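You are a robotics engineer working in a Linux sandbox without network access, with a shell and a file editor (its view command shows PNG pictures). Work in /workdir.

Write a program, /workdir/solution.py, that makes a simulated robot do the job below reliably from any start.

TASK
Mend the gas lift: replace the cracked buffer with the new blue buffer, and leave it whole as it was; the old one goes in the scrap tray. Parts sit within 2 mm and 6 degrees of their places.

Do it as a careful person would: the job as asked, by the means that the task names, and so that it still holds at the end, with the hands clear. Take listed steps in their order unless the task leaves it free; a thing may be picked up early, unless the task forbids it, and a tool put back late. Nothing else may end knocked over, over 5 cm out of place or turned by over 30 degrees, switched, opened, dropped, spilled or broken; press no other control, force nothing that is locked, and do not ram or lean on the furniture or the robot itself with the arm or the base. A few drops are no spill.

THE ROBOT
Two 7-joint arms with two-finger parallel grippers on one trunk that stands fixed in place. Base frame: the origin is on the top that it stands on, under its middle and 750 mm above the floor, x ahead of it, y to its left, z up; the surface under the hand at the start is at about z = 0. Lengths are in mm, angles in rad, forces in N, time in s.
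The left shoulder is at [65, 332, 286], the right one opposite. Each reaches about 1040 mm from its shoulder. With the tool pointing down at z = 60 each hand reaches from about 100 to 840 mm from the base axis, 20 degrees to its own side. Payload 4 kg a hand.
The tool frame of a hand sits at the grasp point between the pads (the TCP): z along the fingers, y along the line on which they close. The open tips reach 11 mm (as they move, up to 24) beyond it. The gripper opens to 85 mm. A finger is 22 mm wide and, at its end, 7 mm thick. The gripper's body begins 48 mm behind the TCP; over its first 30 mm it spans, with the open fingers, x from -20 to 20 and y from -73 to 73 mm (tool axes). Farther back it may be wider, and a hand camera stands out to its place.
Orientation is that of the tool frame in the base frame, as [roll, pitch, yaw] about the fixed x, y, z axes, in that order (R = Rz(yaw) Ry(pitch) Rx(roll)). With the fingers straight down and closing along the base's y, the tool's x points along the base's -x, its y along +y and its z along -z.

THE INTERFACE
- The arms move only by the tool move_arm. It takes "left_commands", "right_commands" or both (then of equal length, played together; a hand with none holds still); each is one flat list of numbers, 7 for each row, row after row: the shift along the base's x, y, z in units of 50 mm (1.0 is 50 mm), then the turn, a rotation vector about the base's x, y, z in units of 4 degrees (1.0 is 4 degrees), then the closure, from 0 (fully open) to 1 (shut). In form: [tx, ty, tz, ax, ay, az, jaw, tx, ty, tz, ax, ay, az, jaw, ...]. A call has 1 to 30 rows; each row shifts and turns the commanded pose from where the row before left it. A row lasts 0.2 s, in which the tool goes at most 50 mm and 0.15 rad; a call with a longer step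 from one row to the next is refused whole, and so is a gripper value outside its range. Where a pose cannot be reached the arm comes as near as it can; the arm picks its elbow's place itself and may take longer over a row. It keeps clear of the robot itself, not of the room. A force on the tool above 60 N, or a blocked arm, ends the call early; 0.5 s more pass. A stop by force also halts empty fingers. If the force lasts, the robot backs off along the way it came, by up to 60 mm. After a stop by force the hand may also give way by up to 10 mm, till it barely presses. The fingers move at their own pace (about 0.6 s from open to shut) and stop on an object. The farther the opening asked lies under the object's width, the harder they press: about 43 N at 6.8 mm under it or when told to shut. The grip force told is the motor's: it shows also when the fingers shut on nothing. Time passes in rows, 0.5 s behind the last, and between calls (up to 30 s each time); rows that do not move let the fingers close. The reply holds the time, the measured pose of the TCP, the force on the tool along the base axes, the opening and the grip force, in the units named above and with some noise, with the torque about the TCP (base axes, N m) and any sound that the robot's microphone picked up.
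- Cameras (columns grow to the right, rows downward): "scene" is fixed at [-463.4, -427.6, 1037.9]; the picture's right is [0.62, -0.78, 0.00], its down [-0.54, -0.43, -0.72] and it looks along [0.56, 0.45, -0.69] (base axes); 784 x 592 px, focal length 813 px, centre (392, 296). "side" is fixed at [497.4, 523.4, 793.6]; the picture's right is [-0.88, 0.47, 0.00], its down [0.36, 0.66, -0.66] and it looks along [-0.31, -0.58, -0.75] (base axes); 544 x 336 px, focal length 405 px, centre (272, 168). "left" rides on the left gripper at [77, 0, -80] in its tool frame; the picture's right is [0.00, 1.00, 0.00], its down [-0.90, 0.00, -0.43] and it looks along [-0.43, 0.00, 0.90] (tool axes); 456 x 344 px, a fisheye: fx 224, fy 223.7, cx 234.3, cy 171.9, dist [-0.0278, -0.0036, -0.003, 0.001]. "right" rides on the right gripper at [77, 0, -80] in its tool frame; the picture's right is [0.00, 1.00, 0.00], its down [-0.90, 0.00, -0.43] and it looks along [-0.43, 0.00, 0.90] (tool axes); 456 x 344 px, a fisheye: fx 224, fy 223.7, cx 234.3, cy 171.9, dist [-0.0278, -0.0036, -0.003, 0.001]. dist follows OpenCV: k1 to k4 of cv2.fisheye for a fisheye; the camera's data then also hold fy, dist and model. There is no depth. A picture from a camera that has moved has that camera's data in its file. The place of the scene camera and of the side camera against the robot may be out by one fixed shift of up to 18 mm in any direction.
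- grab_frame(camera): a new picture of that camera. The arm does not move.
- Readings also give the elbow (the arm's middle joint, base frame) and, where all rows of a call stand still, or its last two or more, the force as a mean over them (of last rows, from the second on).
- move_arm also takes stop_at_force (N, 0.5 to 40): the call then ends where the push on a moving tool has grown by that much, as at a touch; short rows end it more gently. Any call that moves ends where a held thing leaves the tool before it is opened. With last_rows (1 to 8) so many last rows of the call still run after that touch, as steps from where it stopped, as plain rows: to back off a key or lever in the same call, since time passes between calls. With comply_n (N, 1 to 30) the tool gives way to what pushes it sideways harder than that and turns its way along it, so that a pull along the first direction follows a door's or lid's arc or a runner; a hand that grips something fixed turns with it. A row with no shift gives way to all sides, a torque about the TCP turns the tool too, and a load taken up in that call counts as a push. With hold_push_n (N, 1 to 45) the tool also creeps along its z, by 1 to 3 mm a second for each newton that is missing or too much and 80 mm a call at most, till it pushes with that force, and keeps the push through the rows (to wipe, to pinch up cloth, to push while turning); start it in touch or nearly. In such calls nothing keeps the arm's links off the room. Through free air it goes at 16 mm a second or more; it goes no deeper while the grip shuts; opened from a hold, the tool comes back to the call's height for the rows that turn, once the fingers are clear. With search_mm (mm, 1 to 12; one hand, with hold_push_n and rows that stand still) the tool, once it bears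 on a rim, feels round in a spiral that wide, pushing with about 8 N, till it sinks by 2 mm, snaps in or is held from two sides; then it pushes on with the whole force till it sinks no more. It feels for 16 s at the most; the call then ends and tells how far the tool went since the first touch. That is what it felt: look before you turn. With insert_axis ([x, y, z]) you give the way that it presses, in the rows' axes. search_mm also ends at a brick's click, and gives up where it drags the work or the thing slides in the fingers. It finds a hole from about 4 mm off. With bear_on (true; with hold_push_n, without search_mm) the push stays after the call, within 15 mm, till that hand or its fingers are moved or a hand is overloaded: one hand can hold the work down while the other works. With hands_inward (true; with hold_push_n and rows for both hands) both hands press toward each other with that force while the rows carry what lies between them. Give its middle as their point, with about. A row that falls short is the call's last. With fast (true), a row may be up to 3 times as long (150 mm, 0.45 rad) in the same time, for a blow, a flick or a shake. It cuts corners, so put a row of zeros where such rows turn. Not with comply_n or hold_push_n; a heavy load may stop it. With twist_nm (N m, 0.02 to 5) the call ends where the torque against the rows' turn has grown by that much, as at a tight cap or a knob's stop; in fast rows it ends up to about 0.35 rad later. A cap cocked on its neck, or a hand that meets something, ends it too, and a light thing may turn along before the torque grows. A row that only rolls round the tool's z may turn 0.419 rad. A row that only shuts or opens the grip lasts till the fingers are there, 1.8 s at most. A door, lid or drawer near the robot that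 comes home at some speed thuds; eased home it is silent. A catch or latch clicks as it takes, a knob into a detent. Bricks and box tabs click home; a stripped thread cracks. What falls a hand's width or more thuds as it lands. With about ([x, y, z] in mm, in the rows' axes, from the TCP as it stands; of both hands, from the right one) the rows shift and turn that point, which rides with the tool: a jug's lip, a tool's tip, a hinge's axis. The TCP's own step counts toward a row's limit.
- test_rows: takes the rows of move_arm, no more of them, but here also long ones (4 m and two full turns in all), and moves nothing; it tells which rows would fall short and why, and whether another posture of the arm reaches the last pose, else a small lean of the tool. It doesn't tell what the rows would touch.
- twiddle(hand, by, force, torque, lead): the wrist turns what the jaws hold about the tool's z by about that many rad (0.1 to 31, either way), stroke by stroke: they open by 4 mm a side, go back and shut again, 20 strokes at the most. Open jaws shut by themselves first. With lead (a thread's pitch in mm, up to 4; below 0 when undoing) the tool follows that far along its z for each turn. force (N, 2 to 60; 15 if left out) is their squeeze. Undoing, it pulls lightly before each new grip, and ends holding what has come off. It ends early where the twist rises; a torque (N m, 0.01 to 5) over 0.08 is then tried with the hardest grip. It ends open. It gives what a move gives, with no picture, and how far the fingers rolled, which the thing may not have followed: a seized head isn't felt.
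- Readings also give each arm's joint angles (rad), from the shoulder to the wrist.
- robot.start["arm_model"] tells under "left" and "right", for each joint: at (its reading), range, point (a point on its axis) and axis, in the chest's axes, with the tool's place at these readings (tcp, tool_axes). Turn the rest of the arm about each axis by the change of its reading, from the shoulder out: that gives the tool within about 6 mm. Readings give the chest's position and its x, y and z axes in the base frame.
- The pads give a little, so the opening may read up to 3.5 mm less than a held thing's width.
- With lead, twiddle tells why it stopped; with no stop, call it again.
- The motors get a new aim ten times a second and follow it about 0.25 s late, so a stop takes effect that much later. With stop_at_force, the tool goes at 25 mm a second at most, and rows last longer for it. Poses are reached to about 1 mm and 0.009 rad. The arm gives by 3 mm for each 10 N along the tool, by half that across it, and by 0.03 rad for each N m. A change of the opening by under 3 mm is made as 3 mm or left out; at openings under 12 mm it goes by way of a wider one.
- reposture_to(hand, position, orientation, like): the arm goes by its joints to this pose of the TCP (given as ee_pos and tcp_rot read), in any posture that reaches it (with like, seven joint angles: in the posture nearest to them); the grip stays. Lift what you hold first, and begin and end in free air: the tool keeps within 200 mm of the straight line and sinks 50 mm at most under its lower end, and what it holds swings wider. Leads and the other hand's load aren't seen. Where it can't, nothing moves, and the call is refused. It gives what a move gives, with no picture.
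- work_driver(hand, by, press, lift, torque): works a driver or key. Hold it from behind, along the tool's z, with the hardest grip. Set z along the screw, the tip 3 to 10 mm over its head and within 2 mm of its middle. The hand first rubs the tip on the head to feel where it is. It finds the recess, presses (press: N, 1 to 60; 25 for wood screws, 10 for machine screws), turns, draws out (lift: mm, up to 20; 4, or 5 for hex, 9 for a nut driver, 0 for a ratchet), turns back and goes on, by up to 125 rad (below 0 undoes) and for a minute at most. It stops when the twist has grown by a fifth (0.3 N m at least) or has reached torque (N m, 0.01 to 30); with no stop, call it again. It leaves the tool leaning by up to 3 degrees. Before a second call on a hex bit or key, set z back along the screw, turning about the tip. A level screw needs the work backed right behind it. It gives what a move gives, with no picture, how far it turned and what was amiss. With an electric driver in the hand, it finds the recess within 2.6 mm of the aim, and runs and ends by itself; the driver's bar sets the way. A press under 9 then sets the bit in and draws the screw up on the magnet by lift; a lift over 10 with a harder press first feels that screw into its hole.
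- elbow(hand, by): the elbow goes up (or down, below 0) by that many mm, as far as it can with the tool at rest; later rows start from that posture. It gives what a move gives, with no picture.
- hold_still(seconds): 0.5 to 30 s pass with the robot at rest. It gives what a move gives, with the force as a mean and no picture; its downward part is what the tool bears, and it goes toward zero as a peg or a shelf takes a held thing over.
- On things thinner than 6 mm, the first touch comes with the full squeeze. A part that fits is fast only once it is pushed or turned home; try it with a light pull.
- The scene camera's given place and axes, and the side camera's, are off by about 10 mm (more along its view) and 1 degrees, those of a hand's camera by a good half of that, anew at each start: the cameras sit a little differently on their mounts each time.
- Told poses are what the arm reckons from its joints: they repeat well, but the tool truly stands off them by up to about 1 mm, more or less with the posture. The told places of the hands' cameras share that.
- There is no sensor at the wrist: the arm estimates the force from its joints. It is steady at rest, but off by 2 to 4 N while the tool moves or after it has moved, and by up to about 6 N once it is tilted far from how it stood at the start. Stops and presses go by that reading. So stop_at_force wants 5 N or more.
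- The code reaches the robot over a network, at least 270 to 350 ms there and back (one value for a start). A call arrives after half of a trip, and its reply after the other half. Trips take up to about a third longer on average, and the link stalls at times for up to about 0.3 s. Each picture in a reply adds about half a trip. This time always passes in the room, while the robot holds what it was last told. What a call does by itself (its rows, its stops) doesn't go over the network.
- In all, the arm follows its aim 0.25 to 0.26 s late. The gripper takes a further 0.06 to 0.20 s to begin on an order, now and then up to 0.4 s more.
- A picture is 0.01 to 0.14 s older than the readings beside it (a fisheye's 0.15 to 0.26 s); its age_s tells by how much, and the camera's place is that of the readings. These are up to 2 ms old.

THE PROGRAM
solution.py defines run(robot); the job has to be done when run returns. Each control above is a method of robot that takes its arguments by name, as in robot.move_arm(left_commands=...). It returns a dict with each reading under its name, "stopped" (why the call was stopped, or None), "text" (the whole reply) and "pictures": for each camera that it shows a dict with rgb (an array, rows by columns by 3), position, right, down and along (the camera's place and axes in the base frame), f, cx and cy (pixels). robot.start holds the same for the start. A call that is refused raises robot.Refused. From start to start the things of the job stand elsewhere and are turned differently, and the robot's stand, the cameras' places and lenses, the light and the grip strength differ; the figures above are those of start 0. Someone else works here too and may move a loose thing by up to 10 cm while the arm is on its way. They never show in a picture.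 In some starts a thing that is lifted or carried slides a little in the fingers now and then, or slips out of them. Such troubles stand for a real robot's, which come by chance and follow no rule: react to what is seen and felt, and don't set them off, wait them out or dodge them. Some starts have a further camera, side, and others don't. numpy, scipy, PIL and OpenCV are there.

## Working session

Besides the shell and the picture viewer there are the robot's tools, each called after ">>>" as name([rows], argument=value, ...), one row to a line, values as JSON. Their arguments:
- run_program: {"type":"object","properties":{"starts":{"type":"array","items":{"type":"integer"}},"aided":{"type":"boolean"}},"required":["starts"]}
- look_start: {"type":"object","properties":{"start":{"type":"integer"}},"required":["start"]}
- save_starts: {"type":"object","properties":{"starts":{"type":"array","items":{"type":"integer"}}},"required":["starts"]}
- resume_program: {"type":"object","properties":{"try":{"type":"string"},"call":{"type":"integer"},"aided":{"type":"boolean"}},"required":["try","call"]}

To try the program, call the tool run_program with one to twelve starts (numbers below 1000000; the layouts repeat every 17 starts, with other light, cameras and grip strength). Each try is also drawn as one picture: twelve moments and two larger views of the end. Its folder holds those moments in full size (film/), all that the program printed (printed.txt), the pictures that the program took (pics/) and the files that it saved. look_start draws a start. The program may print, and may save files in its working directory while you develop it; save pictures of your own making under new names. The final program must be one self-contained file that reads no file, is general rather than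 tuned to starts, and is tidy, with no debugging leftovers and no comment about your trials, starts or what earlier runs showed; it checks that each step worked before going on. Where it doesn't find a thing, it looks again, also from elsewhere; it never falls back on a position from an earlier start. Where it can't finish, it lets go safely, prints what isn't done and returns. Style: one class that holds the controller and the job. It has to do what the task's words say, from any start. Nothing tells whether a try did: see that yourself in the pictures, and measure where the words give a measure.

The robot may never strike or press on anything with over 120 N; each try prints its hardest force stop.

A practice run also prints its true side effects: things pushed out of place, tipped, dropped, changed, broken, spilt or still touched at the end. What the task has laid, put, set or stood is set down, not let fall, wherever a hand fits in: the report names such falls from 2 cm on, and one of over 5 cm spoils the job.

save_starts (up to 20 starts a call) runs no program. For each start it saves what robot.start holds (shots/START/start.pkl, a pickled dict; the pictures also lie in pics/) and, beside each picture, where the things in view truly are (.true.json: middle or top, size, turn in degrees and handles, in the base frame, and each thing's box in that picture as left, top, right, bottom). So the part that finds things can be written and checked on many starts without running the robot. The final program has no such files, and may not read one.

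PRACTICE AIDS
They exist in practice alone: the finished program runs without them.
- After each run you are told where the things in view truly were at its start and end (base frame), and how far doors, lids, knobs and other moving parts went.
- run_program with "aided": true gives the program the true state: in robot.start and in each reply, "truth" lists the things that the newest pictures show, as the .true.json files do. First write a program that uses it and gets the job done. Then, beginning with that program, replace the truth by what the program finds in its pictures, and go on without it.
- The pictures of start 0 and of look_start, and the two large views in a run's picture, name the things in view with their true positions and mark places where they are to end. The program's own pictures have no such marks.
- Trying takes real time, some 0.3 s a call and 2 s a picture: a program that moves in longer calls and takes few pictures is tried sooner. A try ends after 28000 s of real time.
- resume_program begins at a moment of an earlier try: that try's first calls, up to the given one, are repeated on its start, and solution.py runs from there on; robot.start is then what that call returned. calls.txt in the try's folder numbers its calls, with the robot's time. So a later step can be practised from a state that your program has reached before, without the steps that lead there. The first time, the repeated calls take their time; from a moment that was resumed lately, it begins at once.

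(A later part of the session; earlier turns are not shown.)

```bash
cd /workdir && sed -n 1,480p core.py
```

```text
"""Mend a gas lift: strip it, swap its cracked buffer for the blue one and build it up again.

One arm does the job. A pose is (x, y, z, yaw, lean): fingers down, turned about the vertical and
leaning about the line on which they close. Lengths are in mm, angles in rad, forces in N.
"""
import re
from types import SimpleNamespace

import cv2
import numpy as np
from scipy.optimize import least_squares
from scipy.spatial.transform import Rotation

UP = np.array([0., 0., 1.])
RISE = np.array([0., 0., 1., 0., 0.])

FULL_OPENING = 85.
FINGER = 24.                    # fingertips beyond the tool point
UPPER_ARM, FOREARM = 421., 314.
WRIST = 309.5                   # wrist behind the tool point
REACH = 258., 718.              # easy range of the distance from shoulder to wrist
GIVE = .55                      # by which the arm yields to a steady push, per newton
HAND = np.array([               # spheres round the hand, in the tool frame: x, y, z, radius
    [82, 0, -88, 36], [0, 45, -55, 32], [0, -45, -55, 32], [0, 0, -110, 50], [50, 25, -148, 36], [50, -25, -148, 36],
    [0, 0, -170, 50], [0, 0, -240, 52], [0, 0, -310, 65]], float)
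CAMERA = np.array([77., 0., -80.])
FINGER_ROW = 195                # the fingers show below this row of a hand camera's picture

ROD_TOP = 209.
PLATE_TOP = 14.
BOARD_TOP = 9.
PEG_SEAT, PEG_TOP = 18., 25.
TRAY_FLOOR, TRAY_RIM = 4., 30.
HOVER = 28.                     # gap under a part, or under the fingertips, when looking
CRUISE = 260., 355.             # range of heights for crossing the table
FLAT_LEAN = .15                 # upright fingers ride over a washer that lies flat; their corners pinch it
PATIENCE = 40                   # steps spent on one part before giving up; a mishap counts as four

# From the top down: colour, radius, bore radius, height, seat on the rod, tool point above the underside,
# greatest lean of the tool.
PARTS = {
    'cap': ('red', 10., 0., 14., 199., 26.5, .45),
    'top washer': ('steel', 13., 5., 2., 196., 20.5, .15),
    'tube': ('black', 25., 0., 127., 65., 127., .3),
    'upper washer': ('steel', 13., 5., 2., 188., 20.3, .15),
    'bearing': ('brass', 11., 5., 6., 182., 25.5, .15),
    'lower washer': ('steel', 13., 5., 2., 180., 19.5, .15),
    'cracked buffer': ('brown', 11., 4.5, 18., 162., 28., .45),
    'new buffer': ('blue', 11., 4.5, 18., 162., 28., .45),
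}

METALS = 'steel', 'brass'
TABLE_TOP = 117, 137, 120       # its red, green and blue in white light

# Ranges of hue, saturation and value.
COLOURS = {
    'yellow': ((35, 58), (.47, 1), (.3, 1)),
    'wood': ((28, 58), (.17, .47), (.45, 1)),
    'green': ((80, 170), (.08, .5), (.25, 1)),
    'red': ((-15, 13), (.33, 1), (.18, 1)),
    'blue': ((200, 240), (.42, 1), (.2, 1)),
    'brown': ((16, 36), (.3, .7), (.1, .6)),
    'brass': ((15, 60), (.15, 1), (.25, 1)),
    'steel': ((-60, 300), (0, .17), (.22, 1)),
    'black': ((-60, 300), (0, .5), (0, .33)),
}


def heading(angle):
    return np.stack([np.cos(angle), np.sin(angle)], -1)


def spin(angle):
    return np.array([[np.cos(angle), -np.sin(angle)], [np.sin(angle), np.cos(angle)]])


def at_height(xy, z):
    xy = np.asarray(xy, float)
    return np.concatenate([xy, np.broadcast_to(z, xy.shape[:-1])[..., None]], -1)


def grid(centre, span, step):
    steps = np.arange(-span, span + step / 2, step)
    return np.asarray(centre, float)[:2] + np.stack(np.meshgrid(steps, steps, indexing='ij'), -1)


def beyond(slab, xy):
    """How far points lie outside the outline of the stand's plate, the board or the tray."""
    return (abs((xy - slab.pose[:2]) @ spin(slab.pose[2])) - slab.half).max(-1)


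def distances(free):
    """For each cell of a 5 mm grid, the distance to the nearest one that isn't free."""
    return 5 * cv2.distanceTransform(np.pad(np.uint8(free), 1), cv2.DIST_L2, 5)[1:-1, 1:-1]


def tool_axes(pose):
    return Rotation.from_euler('ZY', pose[3:5]).as_matrix() * [-1, 1, -1]


def colour_cast(picture):
    """A camera's gains for red, green and blue, judged by the green table top."""
    rgb = np.float32(picture['rgb'])
    hue, saturation, value = cv2.split(cv2.cvtColor(rgb / 255, cv2.COLOR_RGB2HSV))
    gains = np.median(rgb[(hue > 70) & (hue < 190) & (saturation > .07) & (value > .25)], 0) / TABLE_TOP
    return np.float32(gains / gains.mean())


def as_view(picture, cast):
    return SimpleNamespace(
        rgb=np.float32(picture['rgb']) / cast, eye=np.array(picture['position'], float),
        axes=np.array([picture[axis] for axis in ('right', 'down', 'along')], float).T,
        focal=np.array([picture['f'], picture.get('fy', picture['f'])]),
        middle=np.array([picture['cx'], picture['cy']]),
        dist=picture['dist'] if picture.get('model') == 'fisheye' else None)


def remounted(view, mount):
    """The view with its camera shifted and turned in its own axes."""
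    return SimpleNamespace(**{**vars(view), 'eye': view.eye + view.axes @ mount[:3],
                              'axes': view.axes @ Rotation.from_rotvec(mount[3:6]).as_matrix()})


def project(view, points):
    local = (points - view.eye) @ view.axes
    radius = np.hypot(local[..., 0], local[..., 1]) + 1e-9
    angle = np.minimum(np.arctan2(radius, local[..., 2]), 1.4)
    spread = np.tan(angle) if view.dist is None else angle * np.polyval([*view.dist[::-1], 1], angle ** 2)
    return view.middle + view.focal * local[..., :2] * (spread / radius)[..., None]


def clear_line(eye, point, obstacles):
    """By how much a line of sight passes the nearest of some upright cylinders."""
    way, offsets = (eye - point)[:2], obstacles[:, :2] - point[:2]
    under_top = (obstacles[:, 3] - point[2]) / (eye[2] - point[2])
    along = np.minimum(offsets @ way / (way @ way + 1e-9), under_top).clip(0, 1)
    return (np.linalg.norm(along[:, None] * way - offsets, axis=1) - obstacles[:, 2]).min()


def sample(image, pixels, how=cv2.INTER_CUBIC):
    pixels = pixels.astype(np.float32)
    return cv2.remap(image, pixels[..., 0], pixels[..., 1], how)


def coloured(view, colour):
    smooth = cv2.GaussianBlur(view.rgb / 255, (0, 0), .7)
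    hsv = cv2.cvtColor(smooth, cv2.COLOR_RGB2HSV)
    hsv[..., 0] = (hsv[..., 0] + 60) % 360 - 60
    low, high = np.array(COLOURS[colour]).T
    return ((hsv >= low) & (hsv <= high)).all(-1).astype(np.float32)


def tinted(view, weights):
    return cv2.GaussianBlur(view.rgb @ np.float32(weights), (0, 0), .6)


def colour_share(view, colour, pixels):
    return sample(coloured(view, colour), pixels, cv2.INTER_LINEAR).mean()


def shows_balls(view, face):
    """Whether the pixels round a face show the bearing's seven pale balls in their brass cage."""
    red, _, blue = sample(view.rgb, face).mean(0).T
    return abs(np.fft.rfft((red - blue) / (red + blue + 1))[7]) / len(red) > .02


def colour_map(views, colour, points):
    """For each point, the share of the views that see it in this colour."""
    votes = seen = 0
    for view in views:
        pixels = project(view, points)
        votes = votes + sample(coloured(view, colour), pixels, cv2.INTER_LINEAR)
        seen = seen + sample(np.float32(view.rgb.max(-1) > 45), pixels, cv2.INTER_LINEAR)
    return np.float32(votes / np.maximum(seen, 1))


def find_square(views, thing):
    """Rough (x, y, turn) of a flat square of one colour anywhere on the table, and a score up to 1."""
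    cells = grid((350, 0), 760, 4)
    shares = colour_map(views, thing.colour, at_height(cells, thing.top))
    best = -1, None
    for turn in np.radians(np.arange(0, 90, 5)):
        outside = abs(grid((0, 0), 180, 4) @ spin(turn)).max(-1) - thing.half.mean()
        inside, around = outside < -4, (outside > 6) & (outside < 26)
        kernel = np.float32(inside / inside.sum() - around / around.sum())
        scores = cv2.filter2D(shares, -1, kernel, borderType=cv2.BORDER_CONSTANT)
        if scores.max() > best[0]:
            best = scores.max(), np.r_[cells.reshape(-1, 2)[scores.argmax()], turn]
    return best[1], best[0]


def traced(view, points, outward):
    """Pixels of points on level rims, and the rims' outward normals in the picture."""
    pixels, ahead = project(view, np.array([points, points + .1 * np.cross(UP, outward)]))
    normals = (ahead - pixels)[..., ::-1] * [-1, 1]
    return pixels, normals / np.linalg.norm(normals, axis=-1, keepdims=True)


def silhouette(view, rim, outward, bottom, top):
    facing = ((view.eye[:2] - rim) * outward).sum(1) > 0
    return traced(view, at_height(rim, np.where(facing, bottom, top)), at_height(outward, 0))


def slab_outline(view, pose, half, top):
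    sides = np.repeat(heading(np.arange(4) * np.pi / 2), 24, 0)
    along = np.tile(np.linspace(-.92, .92, 24), 4)[:, None] * sides @ spin(np.pi / 2)
    turn = spin(pose[2]).T
    return silhouette(view, pose[:2] + (sides + along) * half @ turn, sides @ turn, 0, top)


def round_outline(view, xy, radius, bottom, top):
    outward = heading(np.linspace(0, 2 * np.pi, 60, endpoint=False))
    return silhouette(view, xy + radius * outward, outward, bottom, top)


def find_edges(field, pixels, normals, reach):
    """Where the field falls most steeply along each normal, whether clearly so, and whether in view."""
    steps = np.arange(-reach - 1, reach + 1.01, .25)
    profile = sample(field, pixels[:, None] + steps[:, None] * normals[:, None])
    fall = profile[:, :-8] - profile[:, 8:]
    strength = fall.max(1)
    near_peak = abs(np.arange(fall.shape[1]) - fall.argmax(1)[:, None]) <= 6
    weight = np.maximum(fall - .6 * strength[:, None], 0) * near_peak
    offset = weight @ steps[4:-4] / (weight.sum(1) + 1e-9)
    half = np.array(field.shape[::-1]) / 2
    in_view = (abs(pixels - half) < half - 5).all(1) & (np.linalg.norm(pixels - half, axis=1) < .92 * half[0])
    clear = strength > max(12, .4 * np.percentile(strength, 80))
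    return pixels + offset[:, None] * normals, clear & in_view, in_view


def fit_outlines(fields, outlines, guess, spread, reaches):
    """Parameters that lay outlines(parameters) on the fields' edges, and the share of points that fit."""
    guess, spread = np.array(guess, float), np.array(spread, float)
    step = np.zeros(len(guess))
    for reach in reaches:
        lines = outlines(guess + step * spread)
        found = [find_edges(field, *line, reach) for field, line in zip(fields, lines)]
        targets, clear, in_view = (np.concatenate(column) for column in zip(*found))
        normals = np.concatenate([line[1] for line in lines])

        def misses(trial):
            pixels = np.concatenate([line[0] for line in outlines(guess + trial * spread)])
            return np.r_[((pixels - targets) * normals).sum(1)[clear], .3 * trial]

        result = least_squares(misses, step, loss='cauchy', f_scale=max(.4, reach / 8), max_nfev=12)
        step = result.x
    fitting = (abs(result.fun[:clear.sum()]) < 1).sum()
    return guess + step * spread, fitting / max(in_view.sum(), len(in_view) / 2)


def rim_scores(view, centres, rims):
    """How well edges in the picture follow level circles (radius, height, all round?) about each centre."""
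    image = cv2.GaussianBlur(view.rgb, (0, 0), .5)
    middle = centres.mean(0)
    points, outward = [], []
    for radius, height, all_round in rims:
        ways = at_height(heading(np.linspace(0, 2 * np.pi, 48 if radius > 6 else 24, endpoint=False)), 0)
        ways = ways[all_round | (ways @ (view.eye - middle) > radius)]
        points.append(radius * ways + height * UP)
        outward.append(ways)
    points = np.concatenate(points)
    normals = traced(view, middle + points, np.concatenate(outward))[1]
    pixels = project(view, centres[:, None] + points)
    across, along = (np.linalg.norm(sample(image, pixels + way) - sample(image, pixels - way), axis=-1)
                     for way in (.7 * normals, .7 * normals[:, ::-1] * [-1, 1]))
    return ((across - along) / (across + along + 20)).mean(1)


def match_rims(view, xy, z, rims, span):
    """The best place within span of xy for a round thing whose underside is at z, and its score."""
    for reach, step in ((span, .75), (.8, .2)):
        centres = at_height(grid(xy, reach, step).reshape(-1, 2), z)
        scores = rim_scores(view, centres, rims)
        xy = centres[scores.argmax(), :2]
    return xy, scores.max()


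def find_circles(view, radius, z):
    """The dozen likeliest places in a view for a level circle at this height."""
    cells = grid(view.eye, 360, 1.5)
    plan = sample(view.rgb, project(view, at_height(cells, z)))
    slope = np.gradient(plan, axis=0) + 1j * np.gradient(plan, axis=1)
    edges = (slope ** 2).sum(-1) / ((abs(slope) ** 2).sum(-1) + 60)
    offsets = grid((0, 0), 30, 1.5) @ [1, 1j]
    ring = np.exp(-((abs(offsets) - radius) / 1.3) ** 2 + 2j * np.angle(offsets))
    scores = cv2.filter2D(edges.real, -1, ring.real) + cv2.filter2D(edges.imag, -1, ring.imag)
    return peaks(cells, scores, 0)


def find_blobs(view, part):
    """The dozen likeliest places in a view for a patch of a part's colour and size."""
    cells, size = grid(view.eye, 360, 2), np.sqrt(part.radius * part.height / 2)
    pixels = project(view, at_height(cells, 5 + size))
    plan = sample(coloured(view, part.colour), pixels, cv2.INTER_LINEAR) * (pixels[..., 1] < FINGER_ROW)
    return peaks(cells, cv2.GaussianBlur(plan, (0, 0), .25 * size) - cv2.GaussianBlur(plan, (0, 0), .9 * size), .2)


def peaks(cells, scores, least):
    highest = (scores == cv2.dilate(scores, np.ones((13, 13)))) & (scores > least)
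    return cells[highest][np.argsort(-scores[highest])[:12]]


def unit(vectors):
    return vectors / (np.linalg.norm(vectors, axis=-1, keepdims=True) + 1e-9)


def tipped(tip, toward):
    """The axis of a thing that is tipped from upright toward a heading."""
    return at_height(np.sin(tip)[..., None] * heading(toward), np.cos(tip))


def depth(part, axis):
    """How far the lowest point of a part lies under its middle."""
    return part.height / 2 * abs(axis[..., 2]) + part.radius * np.linalg.norm(axis[..., :2], axis=-1)


def shape_scores(view, mask, part, middles, axes, margin):
    """For each pose of a cylinder, by how much a mask is fuller just inside its outline than just outside."""
    around = np.r_[np.linspace(.1, 3.04, 9), np.linspace(3.24, 6.18, 9), [0] * 7, [np.pi] * 7][:, None]
    along = np.r_[[1] * 9, [-1] * 9, np.tile(np.linspace(-.8, .8, 7), 2)][:, None]
    middles, axes = middles[:, None], axes[:, None]
    rays = unit(middles - view.eye)
    side = unit(np.cross(rays, axes))
    ahead, across = np.cross(side, rays), np.cross(side, axes)
    flatness = (ahead * across).sum(-1, keepdims=True)
    rims = part.radius * (np.cos(around) * side + np.sin(around) * np.sign(flatness) * across)
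    outward = margin * unit(np.cos(around) * (abs(flatness) + .01) * side + np.sin(around) * ahead)
    points = middles + rims + part.height / 2 * along * axes
    inside, outside = (sample(mask, project(view, points + way), cv2.INTER_LINEAR) for way in (-outward, outward))
    return (inside - outside).mean(1)


def fit_shape(views, part, xy, ground, tips):
    """The score, middle and axis of a coloured part that rests on ground(xy) near xy, within a range of tips."""
    random = np.random.default_rng(0)
    masks = [cv2.GaussianBlur(coloured(view, part.colour), (0, 0), .8) for view in views]
    size = max(part.radius, part.height / 3)
    poses = np.r_[xy, np.mean(tips), 0] + random.uniform(-1, 1, (5000, 4)) * [size, size, .2, np.pi]
    for scale in np.geomspace(1, .06, 9):
        poses[:, 2] = poses[:, 2].clip(*tips)
        axes = tipped(poses[:, 2], poses[:, 3])
        lowest = poses[:, :2] - part.height / 2 * axes[:, :2] * (poses[:, 2:3] < 1.55)
        middles = at_height(poses[:, :2], ground(lowest) + depth(part, axes))
        margin = part.radius * max(.3 * scale, .1)
        scores = np.mean([shape_scores(*seen, part, middles, axes, margin) for seen in zip(views, masks)], 0)
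        best = np.argsort(-scores)[:60]
        poses = np.repeat(poses[best], 25, 0) + random.normal(0, scale, (1500, 4)) * [.2 * size, .2 * size, .3, .4]
    return scores[best[0]], middles[best[0]], axes[best[0]]


def openness(view, part, middle, axis):
    """Above 1 if the end that an axis points to is the open one. The cap's has a dark hole, the tube's a white bush."""
    side = unit(np.cross(axis, middle - view.eye))
    ways = heading(np.linspace(0, 2 * np.pi, 24)) @ [side, np.cross(axis, side)]
    radii = np.linspace(1, part.radius - 3.5, 10)[:, None, None]
    shades = sample(view.rgb.max(-1), project(view, middle + part.height / 2 * axis + radii * ways))
    if part.name == 'tube':
        return np.median(shades[-3:]) / (1.1 * max(TABLE_TOP))
    darkest, usual = np.percentile(shades, (8, 60))
    return (usual + 10) / (1.3 * (darkest + 10))


class GasLiftRepair:
    """Drives one arm and its camera through the repair. A step that can't be done raises RuntimeError."""

    def __init__(self, robot):
        self.robot = robot
        self.reading = robot.start
        self.heard = []

        self.hand = self.shoulder = self.other_shoulder = self.untwisted = self.work_yaw = None
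        self.aim = self.axes = None             # the commanded pose and its tool axes
        self.opening = FULL_OPENING
        self.held = None
        self.hang = FINGER                      # how far under the tool point the held part ends
        self.grip = None                        # its middle and axis in the tool frame, and its width
        self.random = np.random.default_rng(0)

        self.tool_in_camera = None
        self.mount = np.zeros(6)
        self.casts = {name: colour_cast(robot.start['pictures'][name]) for name in ('left', 'right', 'scene')}
        self.jaw_middles = [0.]
        self.views = []
        self.table = None

        self.stand = self.slab('stand', 'yellow', (1, 0, -1), (70, 70), 12., PLATE_TOP)
        self.board = self.slab('peg board', 'wood', (1, -.7, -.3), (97.5, 97.5), BOARD_TOP, BOARD_TOP)
        self.tray = self.slab('scrap tray', 'red', (1, -1, 0), (55, 55), 20., TRAY_FLOOR)
        self.slabs = self.stand, self.board, self.tray
        self.rod = None
        self.pegs, self.pins = [], []           # pegs take washers; pins are only in the way
        self.parts = [self.part(name, *details) for name, details in PARTS.items()]
        (self.cap, _, self.tube, self.greasy_washer, self.bearing, self.lower_washer,
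         self.old_buffer, self.new_buffer) = self.parts
        self.pair = self.stacked(self.bearing, self.lower_washer)       # the washer gives the better grip
        self.parts[4:6] = [self.pair]

    @staticmethod
    def slab(name, colour, tint, half, top, floor):
        """A flat thing whose outline shows at the height top, and on whose floor parts can rest."""
        return SimpleNamespace(name=name, colour=colour, tint=tint, half=np.array(half, float), top=top, floor=floor,
                               pose=None)

    @staticmethod
    def part(name, colour, radius, bore, height, seat, hang, lean):
        underside, top = (2., 4.) if name == 'bearing' else (0., height)
        rims = [(radius, top, True)]
        if name != 'tube':
            rims.append((radius, underside, False))
        if bore:
            rims.append((bore, top, True))
        ways = heading(np.linspace(0, 2 * np.pi, 24, endpoint=False))
        face = at_height(np.linspace(.6 * radius * ways, .85 * radius * ways, 3), top)
        return SimpleNamespace(name=name, colour=colour, radius=radius, bore=bore, height=height, seat=seat,
                               hang=hang, lean=lean, rims=rims, face=face, site=None, axis=UP, leads=[], stray=False,
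                               trim=0., effort=0)

    @staticmethod
    def stacked(rider, carrier):
        """Two parts that are handled as one, by the lower of them."""
        rims = [(carrier.radius, z, False) for z in (0, carrier.height)]
        rims += [(radius, z + carrier.height, all_round) for radius, z, all_round in rider.rims]
        return SimpleNamespace(**{**vars(carrier), 'name': f'{rider.name} on the {carrier.name}', 'rims': rims,
                                  'colour': rider.colour, 'face': rider.face + carrier.height * UP,
                                  'height': carrier.height + rider.height})

    @staticmethod
    def site(base, xy, z, top=0., pinned=False):
        """A place for a part's underside, on base or on the table, with a top to clear; a pin's, if pinned."""
        spot = np.array(xy, float) if base is None else (xy - base.pose[:2]) @ spin(base.pose[2])
        return SimpleNamespace(base=base, spot=spot, z=z, top=top, pinned=pinned)

    @staticmethod
    def where(site):
        return site.spot if site.base is None else site.base.pose[:2] + spin(site.base.pose[2]) @ site.spot

    def seat(self, part):
        return self.site(self.stand, self.where(self.rod), part.seat, ROD_TOP, True)

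    def is_seat(self, site):
        return site is not None and site.pinned and site.base is self.stand

    @staticmethod
    def is_flat(part, site):
        return part.height < 3 and site.z < PEG_SEAT

    @staticmethod
    def is_tipped(part):
        return part.axis[2] < 1

    # The arm

    def read(self, name):
        return self.reading[f'{self.hand}_{name}']

    def use_arm(self, hand):
        self.hand = hand
        start = self.robot.start
        self.axes = self.measured_axes()
        self.aim = np.r_[self.read('ee_pos'), np.arctan2(-self.axes[0, 1], self.axes[1, 1]), 0.]
        self.shoulder = self.shoulder_of(hand)
        self.other_shoulder = self.shoulder_of('left' if hand == 'right' else 'right')
        away = self.aim[:2] - self.shoulder[:2]
        twist = np.sign(start['arm_model'][hand]['axis'][6][2]) * self.read('joint angles')[6]
        turned = self.aim[3] - np.arctan2(away[1], away[0]) - twist
        self.untwisted = np.pi + 2 * np.pi * np.round((turned - np.pi) / (2 * np.pi))
        view = as_view(start['pictures'][hand], self.casts[hand])
        self.tool_in_camera = (start[f'{hand}_ee_pos'] - view.eye) @ view.axes

    def shoulder_of(self, hand):
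        start = self.robot.start
        point = np.array(start['arm_model'][hand]['point'])
        return start['chest position'] + np.r_[point[0, :2], point[1, 2]] @ np.array(start['chest axes'])

    def rows(self, poses):
        rows, before, axes = [], self.aim, self.axes
        for pose in poses:
            turn = Rotation.from_matrix(tool_axes(pose) @ axes.T).as_rotvec()
            rows.append([*(pose - before)[:3] / 50, *np.degrees(turn) / 4, 1 - self.opening / FULL_OPENING])
            before, axes = pose, tool_axes(pose)
```

```bash
cd /workdir && sed -n 480,930p core.py
```

```text
            before, axes = pose, tool_axes(pose)
        return rows

    def command(self, rows):
        return {f'{self.hand}_commands': [float(value) for row in rows for value in row]}

    def reachable(self, poses):
        lengths = [np.linalg.norm(self.wrist(pose)) for pose in (self.aim, *self.steps(poses, 35))]
        if min(lengths) < min(REACH[0] - 13, lengths[0] - 1):
            return False
        text = self.robot.test_rows(**self.command(self.rows(poses)))['text']
        if 'fall short' in text: self.dev('REFUSED', np.array(poses[-1]), len(poses), text[:420].replace('\n', ' / '))  #D
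        return 'fall short' not in text

    def steps(self, goals, stride, start=None):
        poses = [self.aim if start is None else start]
        for goal in goals:
            change = goal - poses[-1]
            count = int(np.ceil(max(np.linalg.norm(change[:3]) / stride, np.linalg.norm(change[3:]) / .11, 1e-6)))
            poses.extend(np.linspace(poses[-1], goal, count + 1)[1:])
        return poses[1:]

    def drive(self, rows, **options):
        self.reading = self.robot.move_arm(**self.command(rows), **options)
        self.dev_text()  #D
        for line in self.reading['text'].splitlines():
            if line.startswith('heard'):
                self.heard += re.findall('pop|snap|thud', line)

    def play(self, poses, **options):
        """Goes through the poses, one a row. Tells whether the arm stopped on the way."""
        for first in range(0, len(poses), 30):
            chunk = poses[first:first + 30]
            self.drive(self.rows(chunk), **options)
            stopped = self.reading['stopped'] or 'out of reach' in self.reading['text']
            if stopped:
                self.aim = min(chunk, key=self.distance_to).copy()
                self.follow_tool()
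                self.aim[2] = self.read('ee_pos')[2]
            else:
                self.aim, self.axes = chunk[-1].copy(), tool_axes(chunk[-1])
            self.check_grip()
            if stopped:
                return True
        return False

    def measured_axes(self):
        return Rotation.from_euler('xyz', self.read('tcp_rot')).as_matrix()

    def distance_to(self, pose):
        return np.linalg.norm(pose[:3] - self.read('ee_pos')) + 100 * np.linalg.norm(tool_axes(pose) - self.measured_axes())

    def follow_tool(self):
        """Takes the measured pose as the commanded one where the two have parted."""
        place, measured = np.array(self.read('ee_pos')), self.measured_axes()
        self.aim[:3] = np.where(abs(place - self.aim[:3]) > .8, place, self.aim[:3])
        parted = Rotation.from_matrix(measured @ tool_axes(self.aim).T)
        self.axes = measured if parted.magnitude() > .015 else tool_axes(self.aim)
        if parted.magnitude() > .04:
            self.aim[3:] += parted.as_rotvec() @ np.c_[UP, measured[:, 1]]

    def check_grip(self):
        if self.held is not None and self.read('width') < self.opening + 2:
            part, self.held, self.hang = self.held, None, FINGER
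            part.stray = True
            raise RuntimeError(f'the {part.name} slipped out of the fingers')

    def move(self, *goals, stride=35.):
        """A move through free air that ends at rest. It is made up for once if it ends astray."""
        for way in (goals, goals[-1:]):
            if self.play(self.steps(way, stride) + [goals[-1]] * 3):
                raise RuntimeError(f"the arm stopped: {self.reading['stopped'] or 'out of reach'}")
            astray = np.linalg.norm(self.read('ee_pos') - self.aim[:3])
            self.follow_tool()
            if astray < 4:
                return
            self.dev('ASTRAY', self.aim - goals[-1])  #D
        raise RuntimeError('the arm did not get to where it was sent')

    def feel_down(self, lowest, expected):
        """Sinks till it touches, and tells whether it did. At an unexpected height a touch has to come twice."""
        last = np.inf
        while self.aim[2] > lowest + .6:
            heights = [self.aim[2]]
            while heights[-1] > lowest:
                close = any(z - 3 < heights[-1] < z + 7 for z in (*expected, last))
                heights.append(max(lowest, heights[-1] - (1. if close else 4.)))
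            poses = [self.aim + (z - self.aim[2]) * RISE for z in heights[1:]]
            if not self.play(poses + poses[-1:], stop_at_force=7):
                break
            self.dev('touch', self.aim[2] - np.array(expected))  #D
            if any(abs(self.aim[2] - z) < 1 for z in (*expected, last)):
                return True
            last = self.aim[2]
        return False

    def press(self, force, **options):
        """Pushes straight down with a steady force."""
        self.drive(self.rows([self.aim] * (2 if options else 10)), hold_push_n=force, **options)
        self.aim[:3] = self.read('ee_pos') - (0 if options else GIVE * force) * UP
        self.axes = self.measured_axes()
        self.check_grip()

    def set_jaws(self, *openings):
        self.drive([[0] * 6 + [1 - opening / FULL_OPENING] for opening in openings])
        self.opening = openings[-1]
        if self.reading['stopped']:
            self.follow_tool()

    def route(self, start, goal, hang):
        """Up, across and down, as high as the things on the way need and the arm's length allows."""
        distance, leaning = np.linalg.norm((goal - start)[:2]), max(abs(start[4]), abs(goal[4])) > .5
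        if distance < 25 and abs(goal - start)[3:].max() < .2:
            return [goal]
        line, things = np.linspace(start, goal, 7), self.obstacles()
        near = np.linalg.norm(line[:, None, :2] - things[:, :2], axis=-1).min(0) < things[:, 2] + 135
        height = max(start[2], goal[2], CRUISE[0] * (distance > 200 or leaning), *(things[near, 3] + hang + 20))
        for pose in line:
            pose[2] = min(height, CRUISE[1])
            while pose[2] > min(start[2], goal[2]) + 5 and not leaning and (
                    self.overreach(pose) > max(self.overreach(pose - 5 * RISE), 4)):
                pose[2] -= 5
        return [*line, goal]

    def can_travel(self, goal):
        return self.reachable(self.route(self.aim, goal, self.hang))

    def travel(self, goal, gently=False):
        if not self.can_travel(goal):
            raise RuntimeError('a place is out of reach')
        way = self.route(self.aim, goal, self.hang)
        if gently and way[:-1]:
            self.move(*way[:-1])
            way = way[-1:]
        self.move(*way, stride=12 if gently else 35)

    # Choosing how to stand

    def wrist(self, pose):
        return pose[:3] - WRIST * tool_axes(pose)[:, 2] - self.shoulder

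    def overreach(self, pose):
        """By about how far a pose lies outside the easy range of the elbow and of the wrist's bend."""
        wrist = self.wrist(pose)
        length = np.linalg.norm(wrist)
        cosine = (length ** 2 + FOREARM ** 2 - UPPER_ARM ** 2) / (2 * length * FOREARM)
        forearm_rise = np.arcsin(wrist[2] / length) - np.arccos(np.clip(cosine, -1, 1))
        bend = forearm_rise + pose[4] * np.cos(pose[3] - np.arctan2(wrist[1], wrist[0]))
        return max(REACH[0] - length, length - REACH[1], 200 * (bend - .38), 0)

    def obstacles(self, but=None):
        """Upright cylinders (x, y, radius, top) that the hand has to keep clear of."""
        things = [[*self.stand.pose[:2], 17 if self.tube.site and not self.tube.site.pinned else 27, ROD_TOP + 4],
                  [*self.stand.pose[:2], 23, 50]]
        things += [[*self.where(peg), 7, PEG_TOP] for peg in self.pegs + self.pins]
        for part in self.loose_parts():
            ends = (-.4, 0, .4) if self.is_tipped(part) else (0,)
            things += [[*self.where(part.site) + end * part.height * part.axis[:2], part.radius,
                        part.site.z + 2 * depth(part, part.axis) + 2] for end in ends if part is not but]
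        return np.array(things)

    def loose_parts(self):
        return [part for part in self.parts if part.site and not self.is_seat(part.site)]

    def strain(self, pose, rise=0.):
        """A cost for working from a pose up to rise above it: zero if it is in easy reach."""
        wrist = self.wrist(pose)
        twist = pose[3] - np.arctan2(wrist[1], wrist[0]) - self.untwisted
        cost = .4 * max(self.overreach(pose), self.overreach(pose + rise * RISE)) + 20 * max(abs(twist) - 2.45, 0)
        return cost + .15 * max(205 - np.linalg.norm((wrist + self.shoulder - self.other_shoulder)[:2]), 0)

    def crowding(self, pose, opening, obstacles, floor=0.):
        """A cost for how near the hand comes to things that rise above a floor: zero if it has room."""
        fingers = [[x, side * (opening / 2 + y), z, radius] for x in (-6, 6) for side in (-1, 1)
                   for y, z, radius in ((0, 18, 7), (4, 18, 7), (8, 0, 10))]
        spheres = np.r_[HAND, fingers]
        centres = pose[:3] + spheres[:, :3] @ tool_axes(pose).T
        xy, z, radii = centres[:, :2], centres[:, 2], spheres[:, 3]
        beside = np.c_[np.linalg.norm(xy[:, None] - obstacles[:, :2], axis=-1) - obstacles[:, 2],
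                       beyond(self.stand, xy), beyond(self.board, xy), abs(beyond(self.tray, xy) + 1) - 1]
        tops = np.r_[obstacles[:, 3], PLATE_TOP, BOARD_TOP, TRAY_RIM]
        above = z[:, None] - tops
        gaps = np.hypot(np.maximum(beside, 0), np.maximum(above, 0)) + np.minimum(np.maximum(beside, above), 0)
        gaps = np.r_[gaps[:, tops > floor].min(1, initial=99) - radii, (z - floor - radii)[:len(HAND)]]
        if self.table:
            gaps = np.r_[gaps, (self.headroom(xy) + .5 * z - radii)[z - radii < CRUISE[0]]]
        return .5 * max(6 - gaps.min(), 0)

    def grasp_pose(self, part, yaw, lean):
        """The pose that grips a part where it is. The fingers' low corner is as low whatever the lean."""
        site, slope = part.site, abs(np.sin(lean)) + 1e-9
        if self.is_tipped(part):
            waist = max(depth(part, part.axis), 10)
            inside = min(11, (waist - 2 - 4 * np.cos(lean)) / slope)
            behind = min(13, (waist - 2 - inside * slope) / np.cos(lean))
            offset = tool_axes([0, 0, 0, yaw, lean]) @ [np.sign(lean) * (inside - 11), 0, FINGER - behind]
            return np.r_[at_height(self.where(site), site.z + waist) - offset, yaw, lean]
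        hang, reach, inside = part.hang + part.trim, 18, min(11, .3 * max(part.height, 6) / slope)
        if self.is_flat(part, site):
            hang, reach, inside = FINGER - .4, FINGER, 1
        ahead = np.sign(lean) * (reach * slope - 11 + inside)
        height = site.z + hang - FINGER * (1 - np.cos(lean)) + 11 * slope
        return np.r_[self.where(site) + ahead * heading(yaw), height, yaw, lean]

    def middle(self, part):
        return at_height(self.where(part.site), part.site.z + depth(part, part.axis))

    def grip_at(self, part, pose):
        middle, axis = [self.middle(part) - pose[:3], part.axis] @ tool_axes(pose)
        return SimpleNamespace(middle=middle, axis=axis, width=part.height if abs(axis[1]) > .7 else 2 * part.radius)

    def put_pose(self, part, grip, site, yaw, lean):
        """The pose that rests a held part on a site."""
        axes = tool_axes([0, 0, 0, yaw, lean])
        return np.r_[at_height(self.where(site), site.z + depth(part, axes @ grip.axis)) - axes @ grip.middle, yaw, lean]

    def lift_at(self, part, site):
        """How far the hand hovers above its grasp at a site."""
        return 16. if self.is_flat(part, site) else max(site.top - site.z, min(part.height, 10)) + HOVER

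    @staticmethod
    def opening_for(width):
        return width + max(11, .4 * width)

    def easiest(self, part, site, width, poses, liked_yaw):
        """(cost, pose) of the two easiest of some poses for handling a part at a site."""
        obstacles = self.obstacles(part)
        obstacles = obstacles[np.linalg.norm(obstacles[:, :2] - self.where(site), axis=1) > 6 + 15 * (site.z > 50)]
        costs = [self.strain(pose, self.lift_at(part, site)) + .5 * abs(pose[3] - liked_yaw)
                 + self.crowding(pose, self.opening_for(width), obstacles, min(site.z, PLATE_TOP)) for pose in poses]
        return [(costs[index], poses[index]) for index in np.argsort(costs)[:2]]

    def yaws(self, step):
        return self.work_yaw + np.radians(np.arange(-300, 301, step))

    def holds(self, part):
        """The ways to hold a part, as (yaws to choose from, lean, further lean that turns it on the way)."""
        if self.held:
            return [([], self.aim[4], 0)]
        yaws = self.yaws(6 if part.stray else 12)
        if not self.is_tipped(part):
            least, most = FLAT_LEAN * self.is_flat(part, part.site), .6 if part.stray else part.lean
            return [(yaws, lean, 0) for lean in np.arange(-8, 9) * .075 if least - .01 < abs(lean) < most + .01]
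        choices, turn = [yaws], np.arccos(part.axis[2]).clip(1.2, 1.9) if part is self.tube else 1.25
        if part.axis[2] > -1:
            toward = np.arctan2(part.axis[1], part.axis[0])
            toward += np.round((self.work_yaw - toward) / np.pi) * np.pi
            choices = [toward + np.pi * (quarters / 2 + np.array([-2, 0]))
                       for quarters in ((0, 2) if part is self.tube else (0, 1, 2, 3))]
        leans = np.arange(-4, 3) * .15
        return [(yaws, *way) for yaws in choices for lean in leans
                for way in ((lean, 0), (lean, turn), (lean + turn, -turn))]

    def plan(self, part, targets):
        """The target, and the poses at both ends, of the easiest way to bring a part to one of the targets.

        A part that has fallen over is turned toward upright on the way, if there is room for that. One that has
        strayed may be graspable from some sides only, so each try comes from another side.
        """
        plans, sides = [], self.random.uniform(-1.5, 1.5, 2)
        pick_yaw, put_yaw = self.work_yaw + sides * [part.stray, self.is_tipped(part)]
        for yaws, lean, turn in self.holds(part):
            starts, grip = [(0, None)] * 2, self.grip
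            if not self.held:
                poses = [self.grasp_pose(part, yaw, lean) for yaw in yaws]
                grip = self.grip_at(part, poses[0])
                starts = self.easiest(part, part.site, grip.width, poses, pick_yaw)
            rise = (tool_axes([0, 0, 0, 0, lean + turn]) @ grip.axis)[2]
            quarters = round(np.arccos(np.clip(abs(rise) if part.bore else rise, -1, 1)) / (np.pi / 2))
            cost = 12 * quarters + 4 * (abs(lean) + abs(lean + turn))
            if turn and quarters >= round(np.arccos(part.axis[2]) / (np.pi / 2)) or starts[0][0] > 40:
                continue
            for target in targets:
                poses = [self.put_pose(part, grip, target, yaw, lean + turn) for yaw in self.yaws(12)]
                ends = self.easiest(part, target, grip.width, poses, put_yaw)
                plans += [(cost + first + second, target, start, end)
                          for (first, start), (second, end) in zip(starts, ends)]
        for cost, target, start, end in sorted(plans, key=lambda plan: plan[0])[:40]:
            way = [self.aim]
            if not self.held:
                above = start + self.lift_at(part, part.site) * RISE
                way = [*self.route(self.aim, above, FINGER), start, above]
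            hover = end + self.lift_at(part, target) * RISE
            if self.reachable([*way, *self.route(way[-1], hover, end[2] - target.z), end]):
                self.dev('plan', part.name, cost, start, end)  #D
                return target, start, end
        raise RuntimeError(f'there is no way to carry the {part.name}')

    # Seeing

    def look(self):
        view = as_view(self.robot.grab_frame(camera=self.hand)['pictures'][self.hand], self.casts[self.hand])
        self.dev_picture()  #D
        view.tool = view.eye + view.axes @ self.tool_in_camera
        return remounted(view, self.mount)

    def survey(self):
        """Finds the stand, the board and the tray roughly, from higher up if the first pictures don't do."""
        views = [as_view(self.robot.start['pictures'][name], cast) for name, cast in self.casts.items()]
        for attempt in range(2):
            scores = {}
            for thing in self.slabs:
                thing.pose, scores[thing.name] = find_square(views, thing)
            self.dev('survey', scores)  #D
            if min(scores.values()) > .45:
                return
            views = []
            for hand in ('left', 'right'):
                self.use_arm(hand)
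                self.move(np.r_[self.shoulder[0] + 330, .6 * self.shoulder[1], 480, self.aim[3], 0])
                views.append(self.look())
        raise RuntimeError(f'the {min(scores, key=scores.get)} was not found')

    def choose_arm(self):
        """Takes the arm with the most reach to spare, and puts the other one aside."""
        places = ((self.stand, 190, 0), (self.stand, 360, 0), (self.board, 40, 0), (self.tray, 35, 90))

        def spare(hand):
            lengths = [(np.linalg.norm(np.r_[thing.pose[:2], z + WRIST] - self.shoulder_of(hand)), allowance)
                       for thing, z, allowance in places]
            return min(min(length - REACH[0], REACH[1] - length) + allowance for length, allowance in lengths)

        idle, working = sorted(('left', 'right'), key=spare)
        self.dev('arm', working, spare(working), spare(idle))  #D
        pegs = self.board.pose[:2] + grid((0, 0), 60, 60).reshape(-1, 2)
        ends = np.r_[pegs, [self.stand.pose[:2], self.tray.pose[:2]]]
        self.use_arm(idle)
        self.fold_arm(np.linspace(self.shoulder_of(working)[:2], ends, 12).reshape(-1, 2))
        self.use_arm(working)

        def strain(yaw):
            poses = [np.r_[xy, 40, yaw, 0] for xy in pegs]
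            return (3 * self.strain(np.r_[self.stand.pose[:2], 200, yaw, 0]) + .05 * abs(yaw - self.aim[3]) + np.mean(
                [self.strain(pose) + self.crowding(pose, 36, self.obstacles(), BOARD_TOP) for pose in poses]))

        self.work_yaw = min(self.aim[3] + np.arange(-3.2, 3.3, .1), key=strain)

    def fold_arm(self, busy):
        """Draws the hand in to its shoulder, and swings it no farther than it takes to leave busy places free."""
        away = self.aim[:2] - self.shoulder[:2]
        bearing = np.arctan2(away[1], away[0])

        def folded(swing):
            return np.r_[self.shoulder[:2] + 165 * heading(bearing + swing), 440, self.aim[3] + swing, 0]

        def cost(swing):
            return max(250 - np.linalg.norm(busy - folded(swing)[:2], axis=1).min(), 0) / 30 + abs(swing)

        for swing in sorted(np.sign(self.shoulder[1]) * np.arange(0, 2.5, .1), key=cost):
            way = [folded(part) for part in np.linspace(0, swing, 6)]
            if self.reachable(way):
                self.dev('fold', swing, cost(swing), way[-1])  #D
                self.move(*way)
                return

    def calibrate(self):
        """Finds how the camera truly sits on the hand, by looking at the stand and the board from all sides."""
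        away = self.stand.pose[:2] - self.shoulder[:2]
        inward = np.sign(np.arctan2(away[1], away[0]) + self.untwisted - self.work_yaw)
        views = []
        for turn, ahead, z in ((0, 30, 340), (1, 40, 290), (2, 0, 265), (2, 65, 250), (1, 0, 265), (0, 65, 250),
                               (0, 0, 265)):
            yaw = self.work_yaw + inward * turn
            goal = np.r_[self.stand.pose[:2] + ahead * heading(yaw), z, yaw, 0]
            if self.can_travel(goal):
                self.travel(goal)
                views.append(self.look())
                if len(views) == 1:
                    self.stand.pose = find_square(views, self.stand)[0]
        if len(views) < 4:
            raise RuntimeError('the stand is out of reach')
        self.stand.pose, self.board.pose = (find_square(views, thing)[0] for thing in (self.stand, self.board))

        def outlines(values):
            lines = []
            for view in (remounted(view, values[:6]) for view in views):
                lines += [slab_outline(view, values[6:9], self.stand.half, self.stand.top),
                          slab_outline(view, values[9:12], values[12:14], self.board.top),
                          round_outline(view, values[6:8] + values[14:], cap.radius, cap.seat, cap.seat + 13.5)]
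            return lines

        cap = self.cap
        fields = [tinted(view, tint) for view in views for tint in (self.stand.tint, self.board.tint, (1, -1, 0))]
        guess = np.r_[np.zeros(6), self.stand.pose, self.board.pose, self.board.half, 0, 0]
        spread = [6] * 3 + [.012] * 3 + [10, 10, .1] * 2 + [3, 3, 1, 1]
        values, share = fit_outlines(fields, outlines, guess, spread, (20, 14, 10, 6, 3, 2))
        self.dev('calibration', len(views), share, values[:3], 1000 * values[3:6], values[6:])  #D
        if share < .5:
            raise RuntimeError('the stand and the board could not be measured')
        self.mount, self.stand.pose, self.board.pose, self.board.half = np.split(values[:14], [6, 9, 12])
        self.views = [remounted(view, self.mount) for view in views]
        self.track(self.stand, self.views[-1])
        rod = fit_outlines(fields[-1:], lambda xy: [round_outline(self.views[-1], xy, cap.radius, cap.seat,
                                                                  cap.seat + 13.5)], values[6:8], [3, 3], (4, 2))[0]
        self.rod = self.site(self.stand, rod, ROD_TOP)
        self.dev('rod offset', self.rod.spot)  #D
        for part in self.parts[:-1]:
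            part.site = self.seat(part)

    def track(self, thing, view):
        """Updates the pose of the stand, the board or the tray from a view. Tells whether it was seen."""
        if thing is self.tray:
            pose, score = find_square([view], thing)
            self.dev('track tray', pose, score)  #D
            if score > .55:
                thing.pose = pose
            return score > .55
        field, guess = tinted(view, thing.tint), thing.pose
        for attempt in range(2):
            pose, share = fit_outlines([field], lambda pose: [slab_outline(view, pose, thing.half, thing.top)],
                                       guess, [10, 10, .1], (10, 5, 2))
            self.dev('track', thing.name, pose - thing.pose, share)  #D
            if share > .4:
                thing.pose = pose
                return True
            guess = find_square([view], thing)[0]
            guess[2] += np.round((thing.pose[2] - guess[2]) / (np.pi / 2)) * np.pi / 2
        return False

    def overlook(self, xy, z, yaw=None):
        """A view down on a place, from a pose within easy reach near it, with the camera facing along a yaw."""
        yaws = self.work_yaw + (np.array([0, -.6, .6]) if yaw is None else np.arange(-3, 3.1, .6))
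        obstacles, facing = self.obstacles(), heading(self.work_yaw if yaw is None else yaw)
        choices = [np.r_[cell, z, turned, 0] for cell in grid(xy, 120, 20).reshape(-1, 2) for turned in yaws]

        def cost(pose):
            off_centre = np.linalg.norm(pose[:2] - 15 * heading(pose[3]) - xy)
            sight = clear_line(pose[:3] + tool_axes(pose) @ CAMERA, at_height(xy, 10), obstacles[:1])
            return (self.strain(pose) + self.crowding(pose, self.opening, obstacles) + off_centre / 40
                    + np.linalg.norm(heading(pose[3]) - facing) + .1 * max(15 - sight, 0) * (z < ROD_TOP))

        for pose in sorted(choices, key=cost)[:40:4]:
            if self.can_travel(pose):
                self.travel(pose)
                return self.look()
        raise RuntimeError('a place to look at is out of reach')

    def map_board(self):
        """Finds the pegs and the new buffer."""
        view = self.overlook(self.board.pose[:2], 130)
        self.views.append(view)
        if not self.track(self.board, view):
            raise RuntimeError('the peg board was not found')
        rims = [(7, 0, False), (7, PEG_SEAT - BOARD_TOP, True), (3, PEG_TOP - BOARD_TOP - 1, True)]
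        cells = self.board.pose[:2] + grid((0, 0), 84, 1.5).reshape(-1, 2) @ spin(self.board.pose[2]).T
        scores = rim_scores(view, at_height(cells, BOARD_TOP), rims)
        for _ in range(8):
            xy, score = match_rims(view, cells[scores.argmax()], BOARD_TOP, rims, 1.5)
            scores[np.linalg.norm(cells - xy, axis=1) < 20] = -1
            blue = colour_map([view], 'blue', at_height(grid(xy, 4, 2), PEG_SEAT)).mean()
            self.dev('peg', self.site(self.board, xy, 0).spot, score, blue)  #D
```

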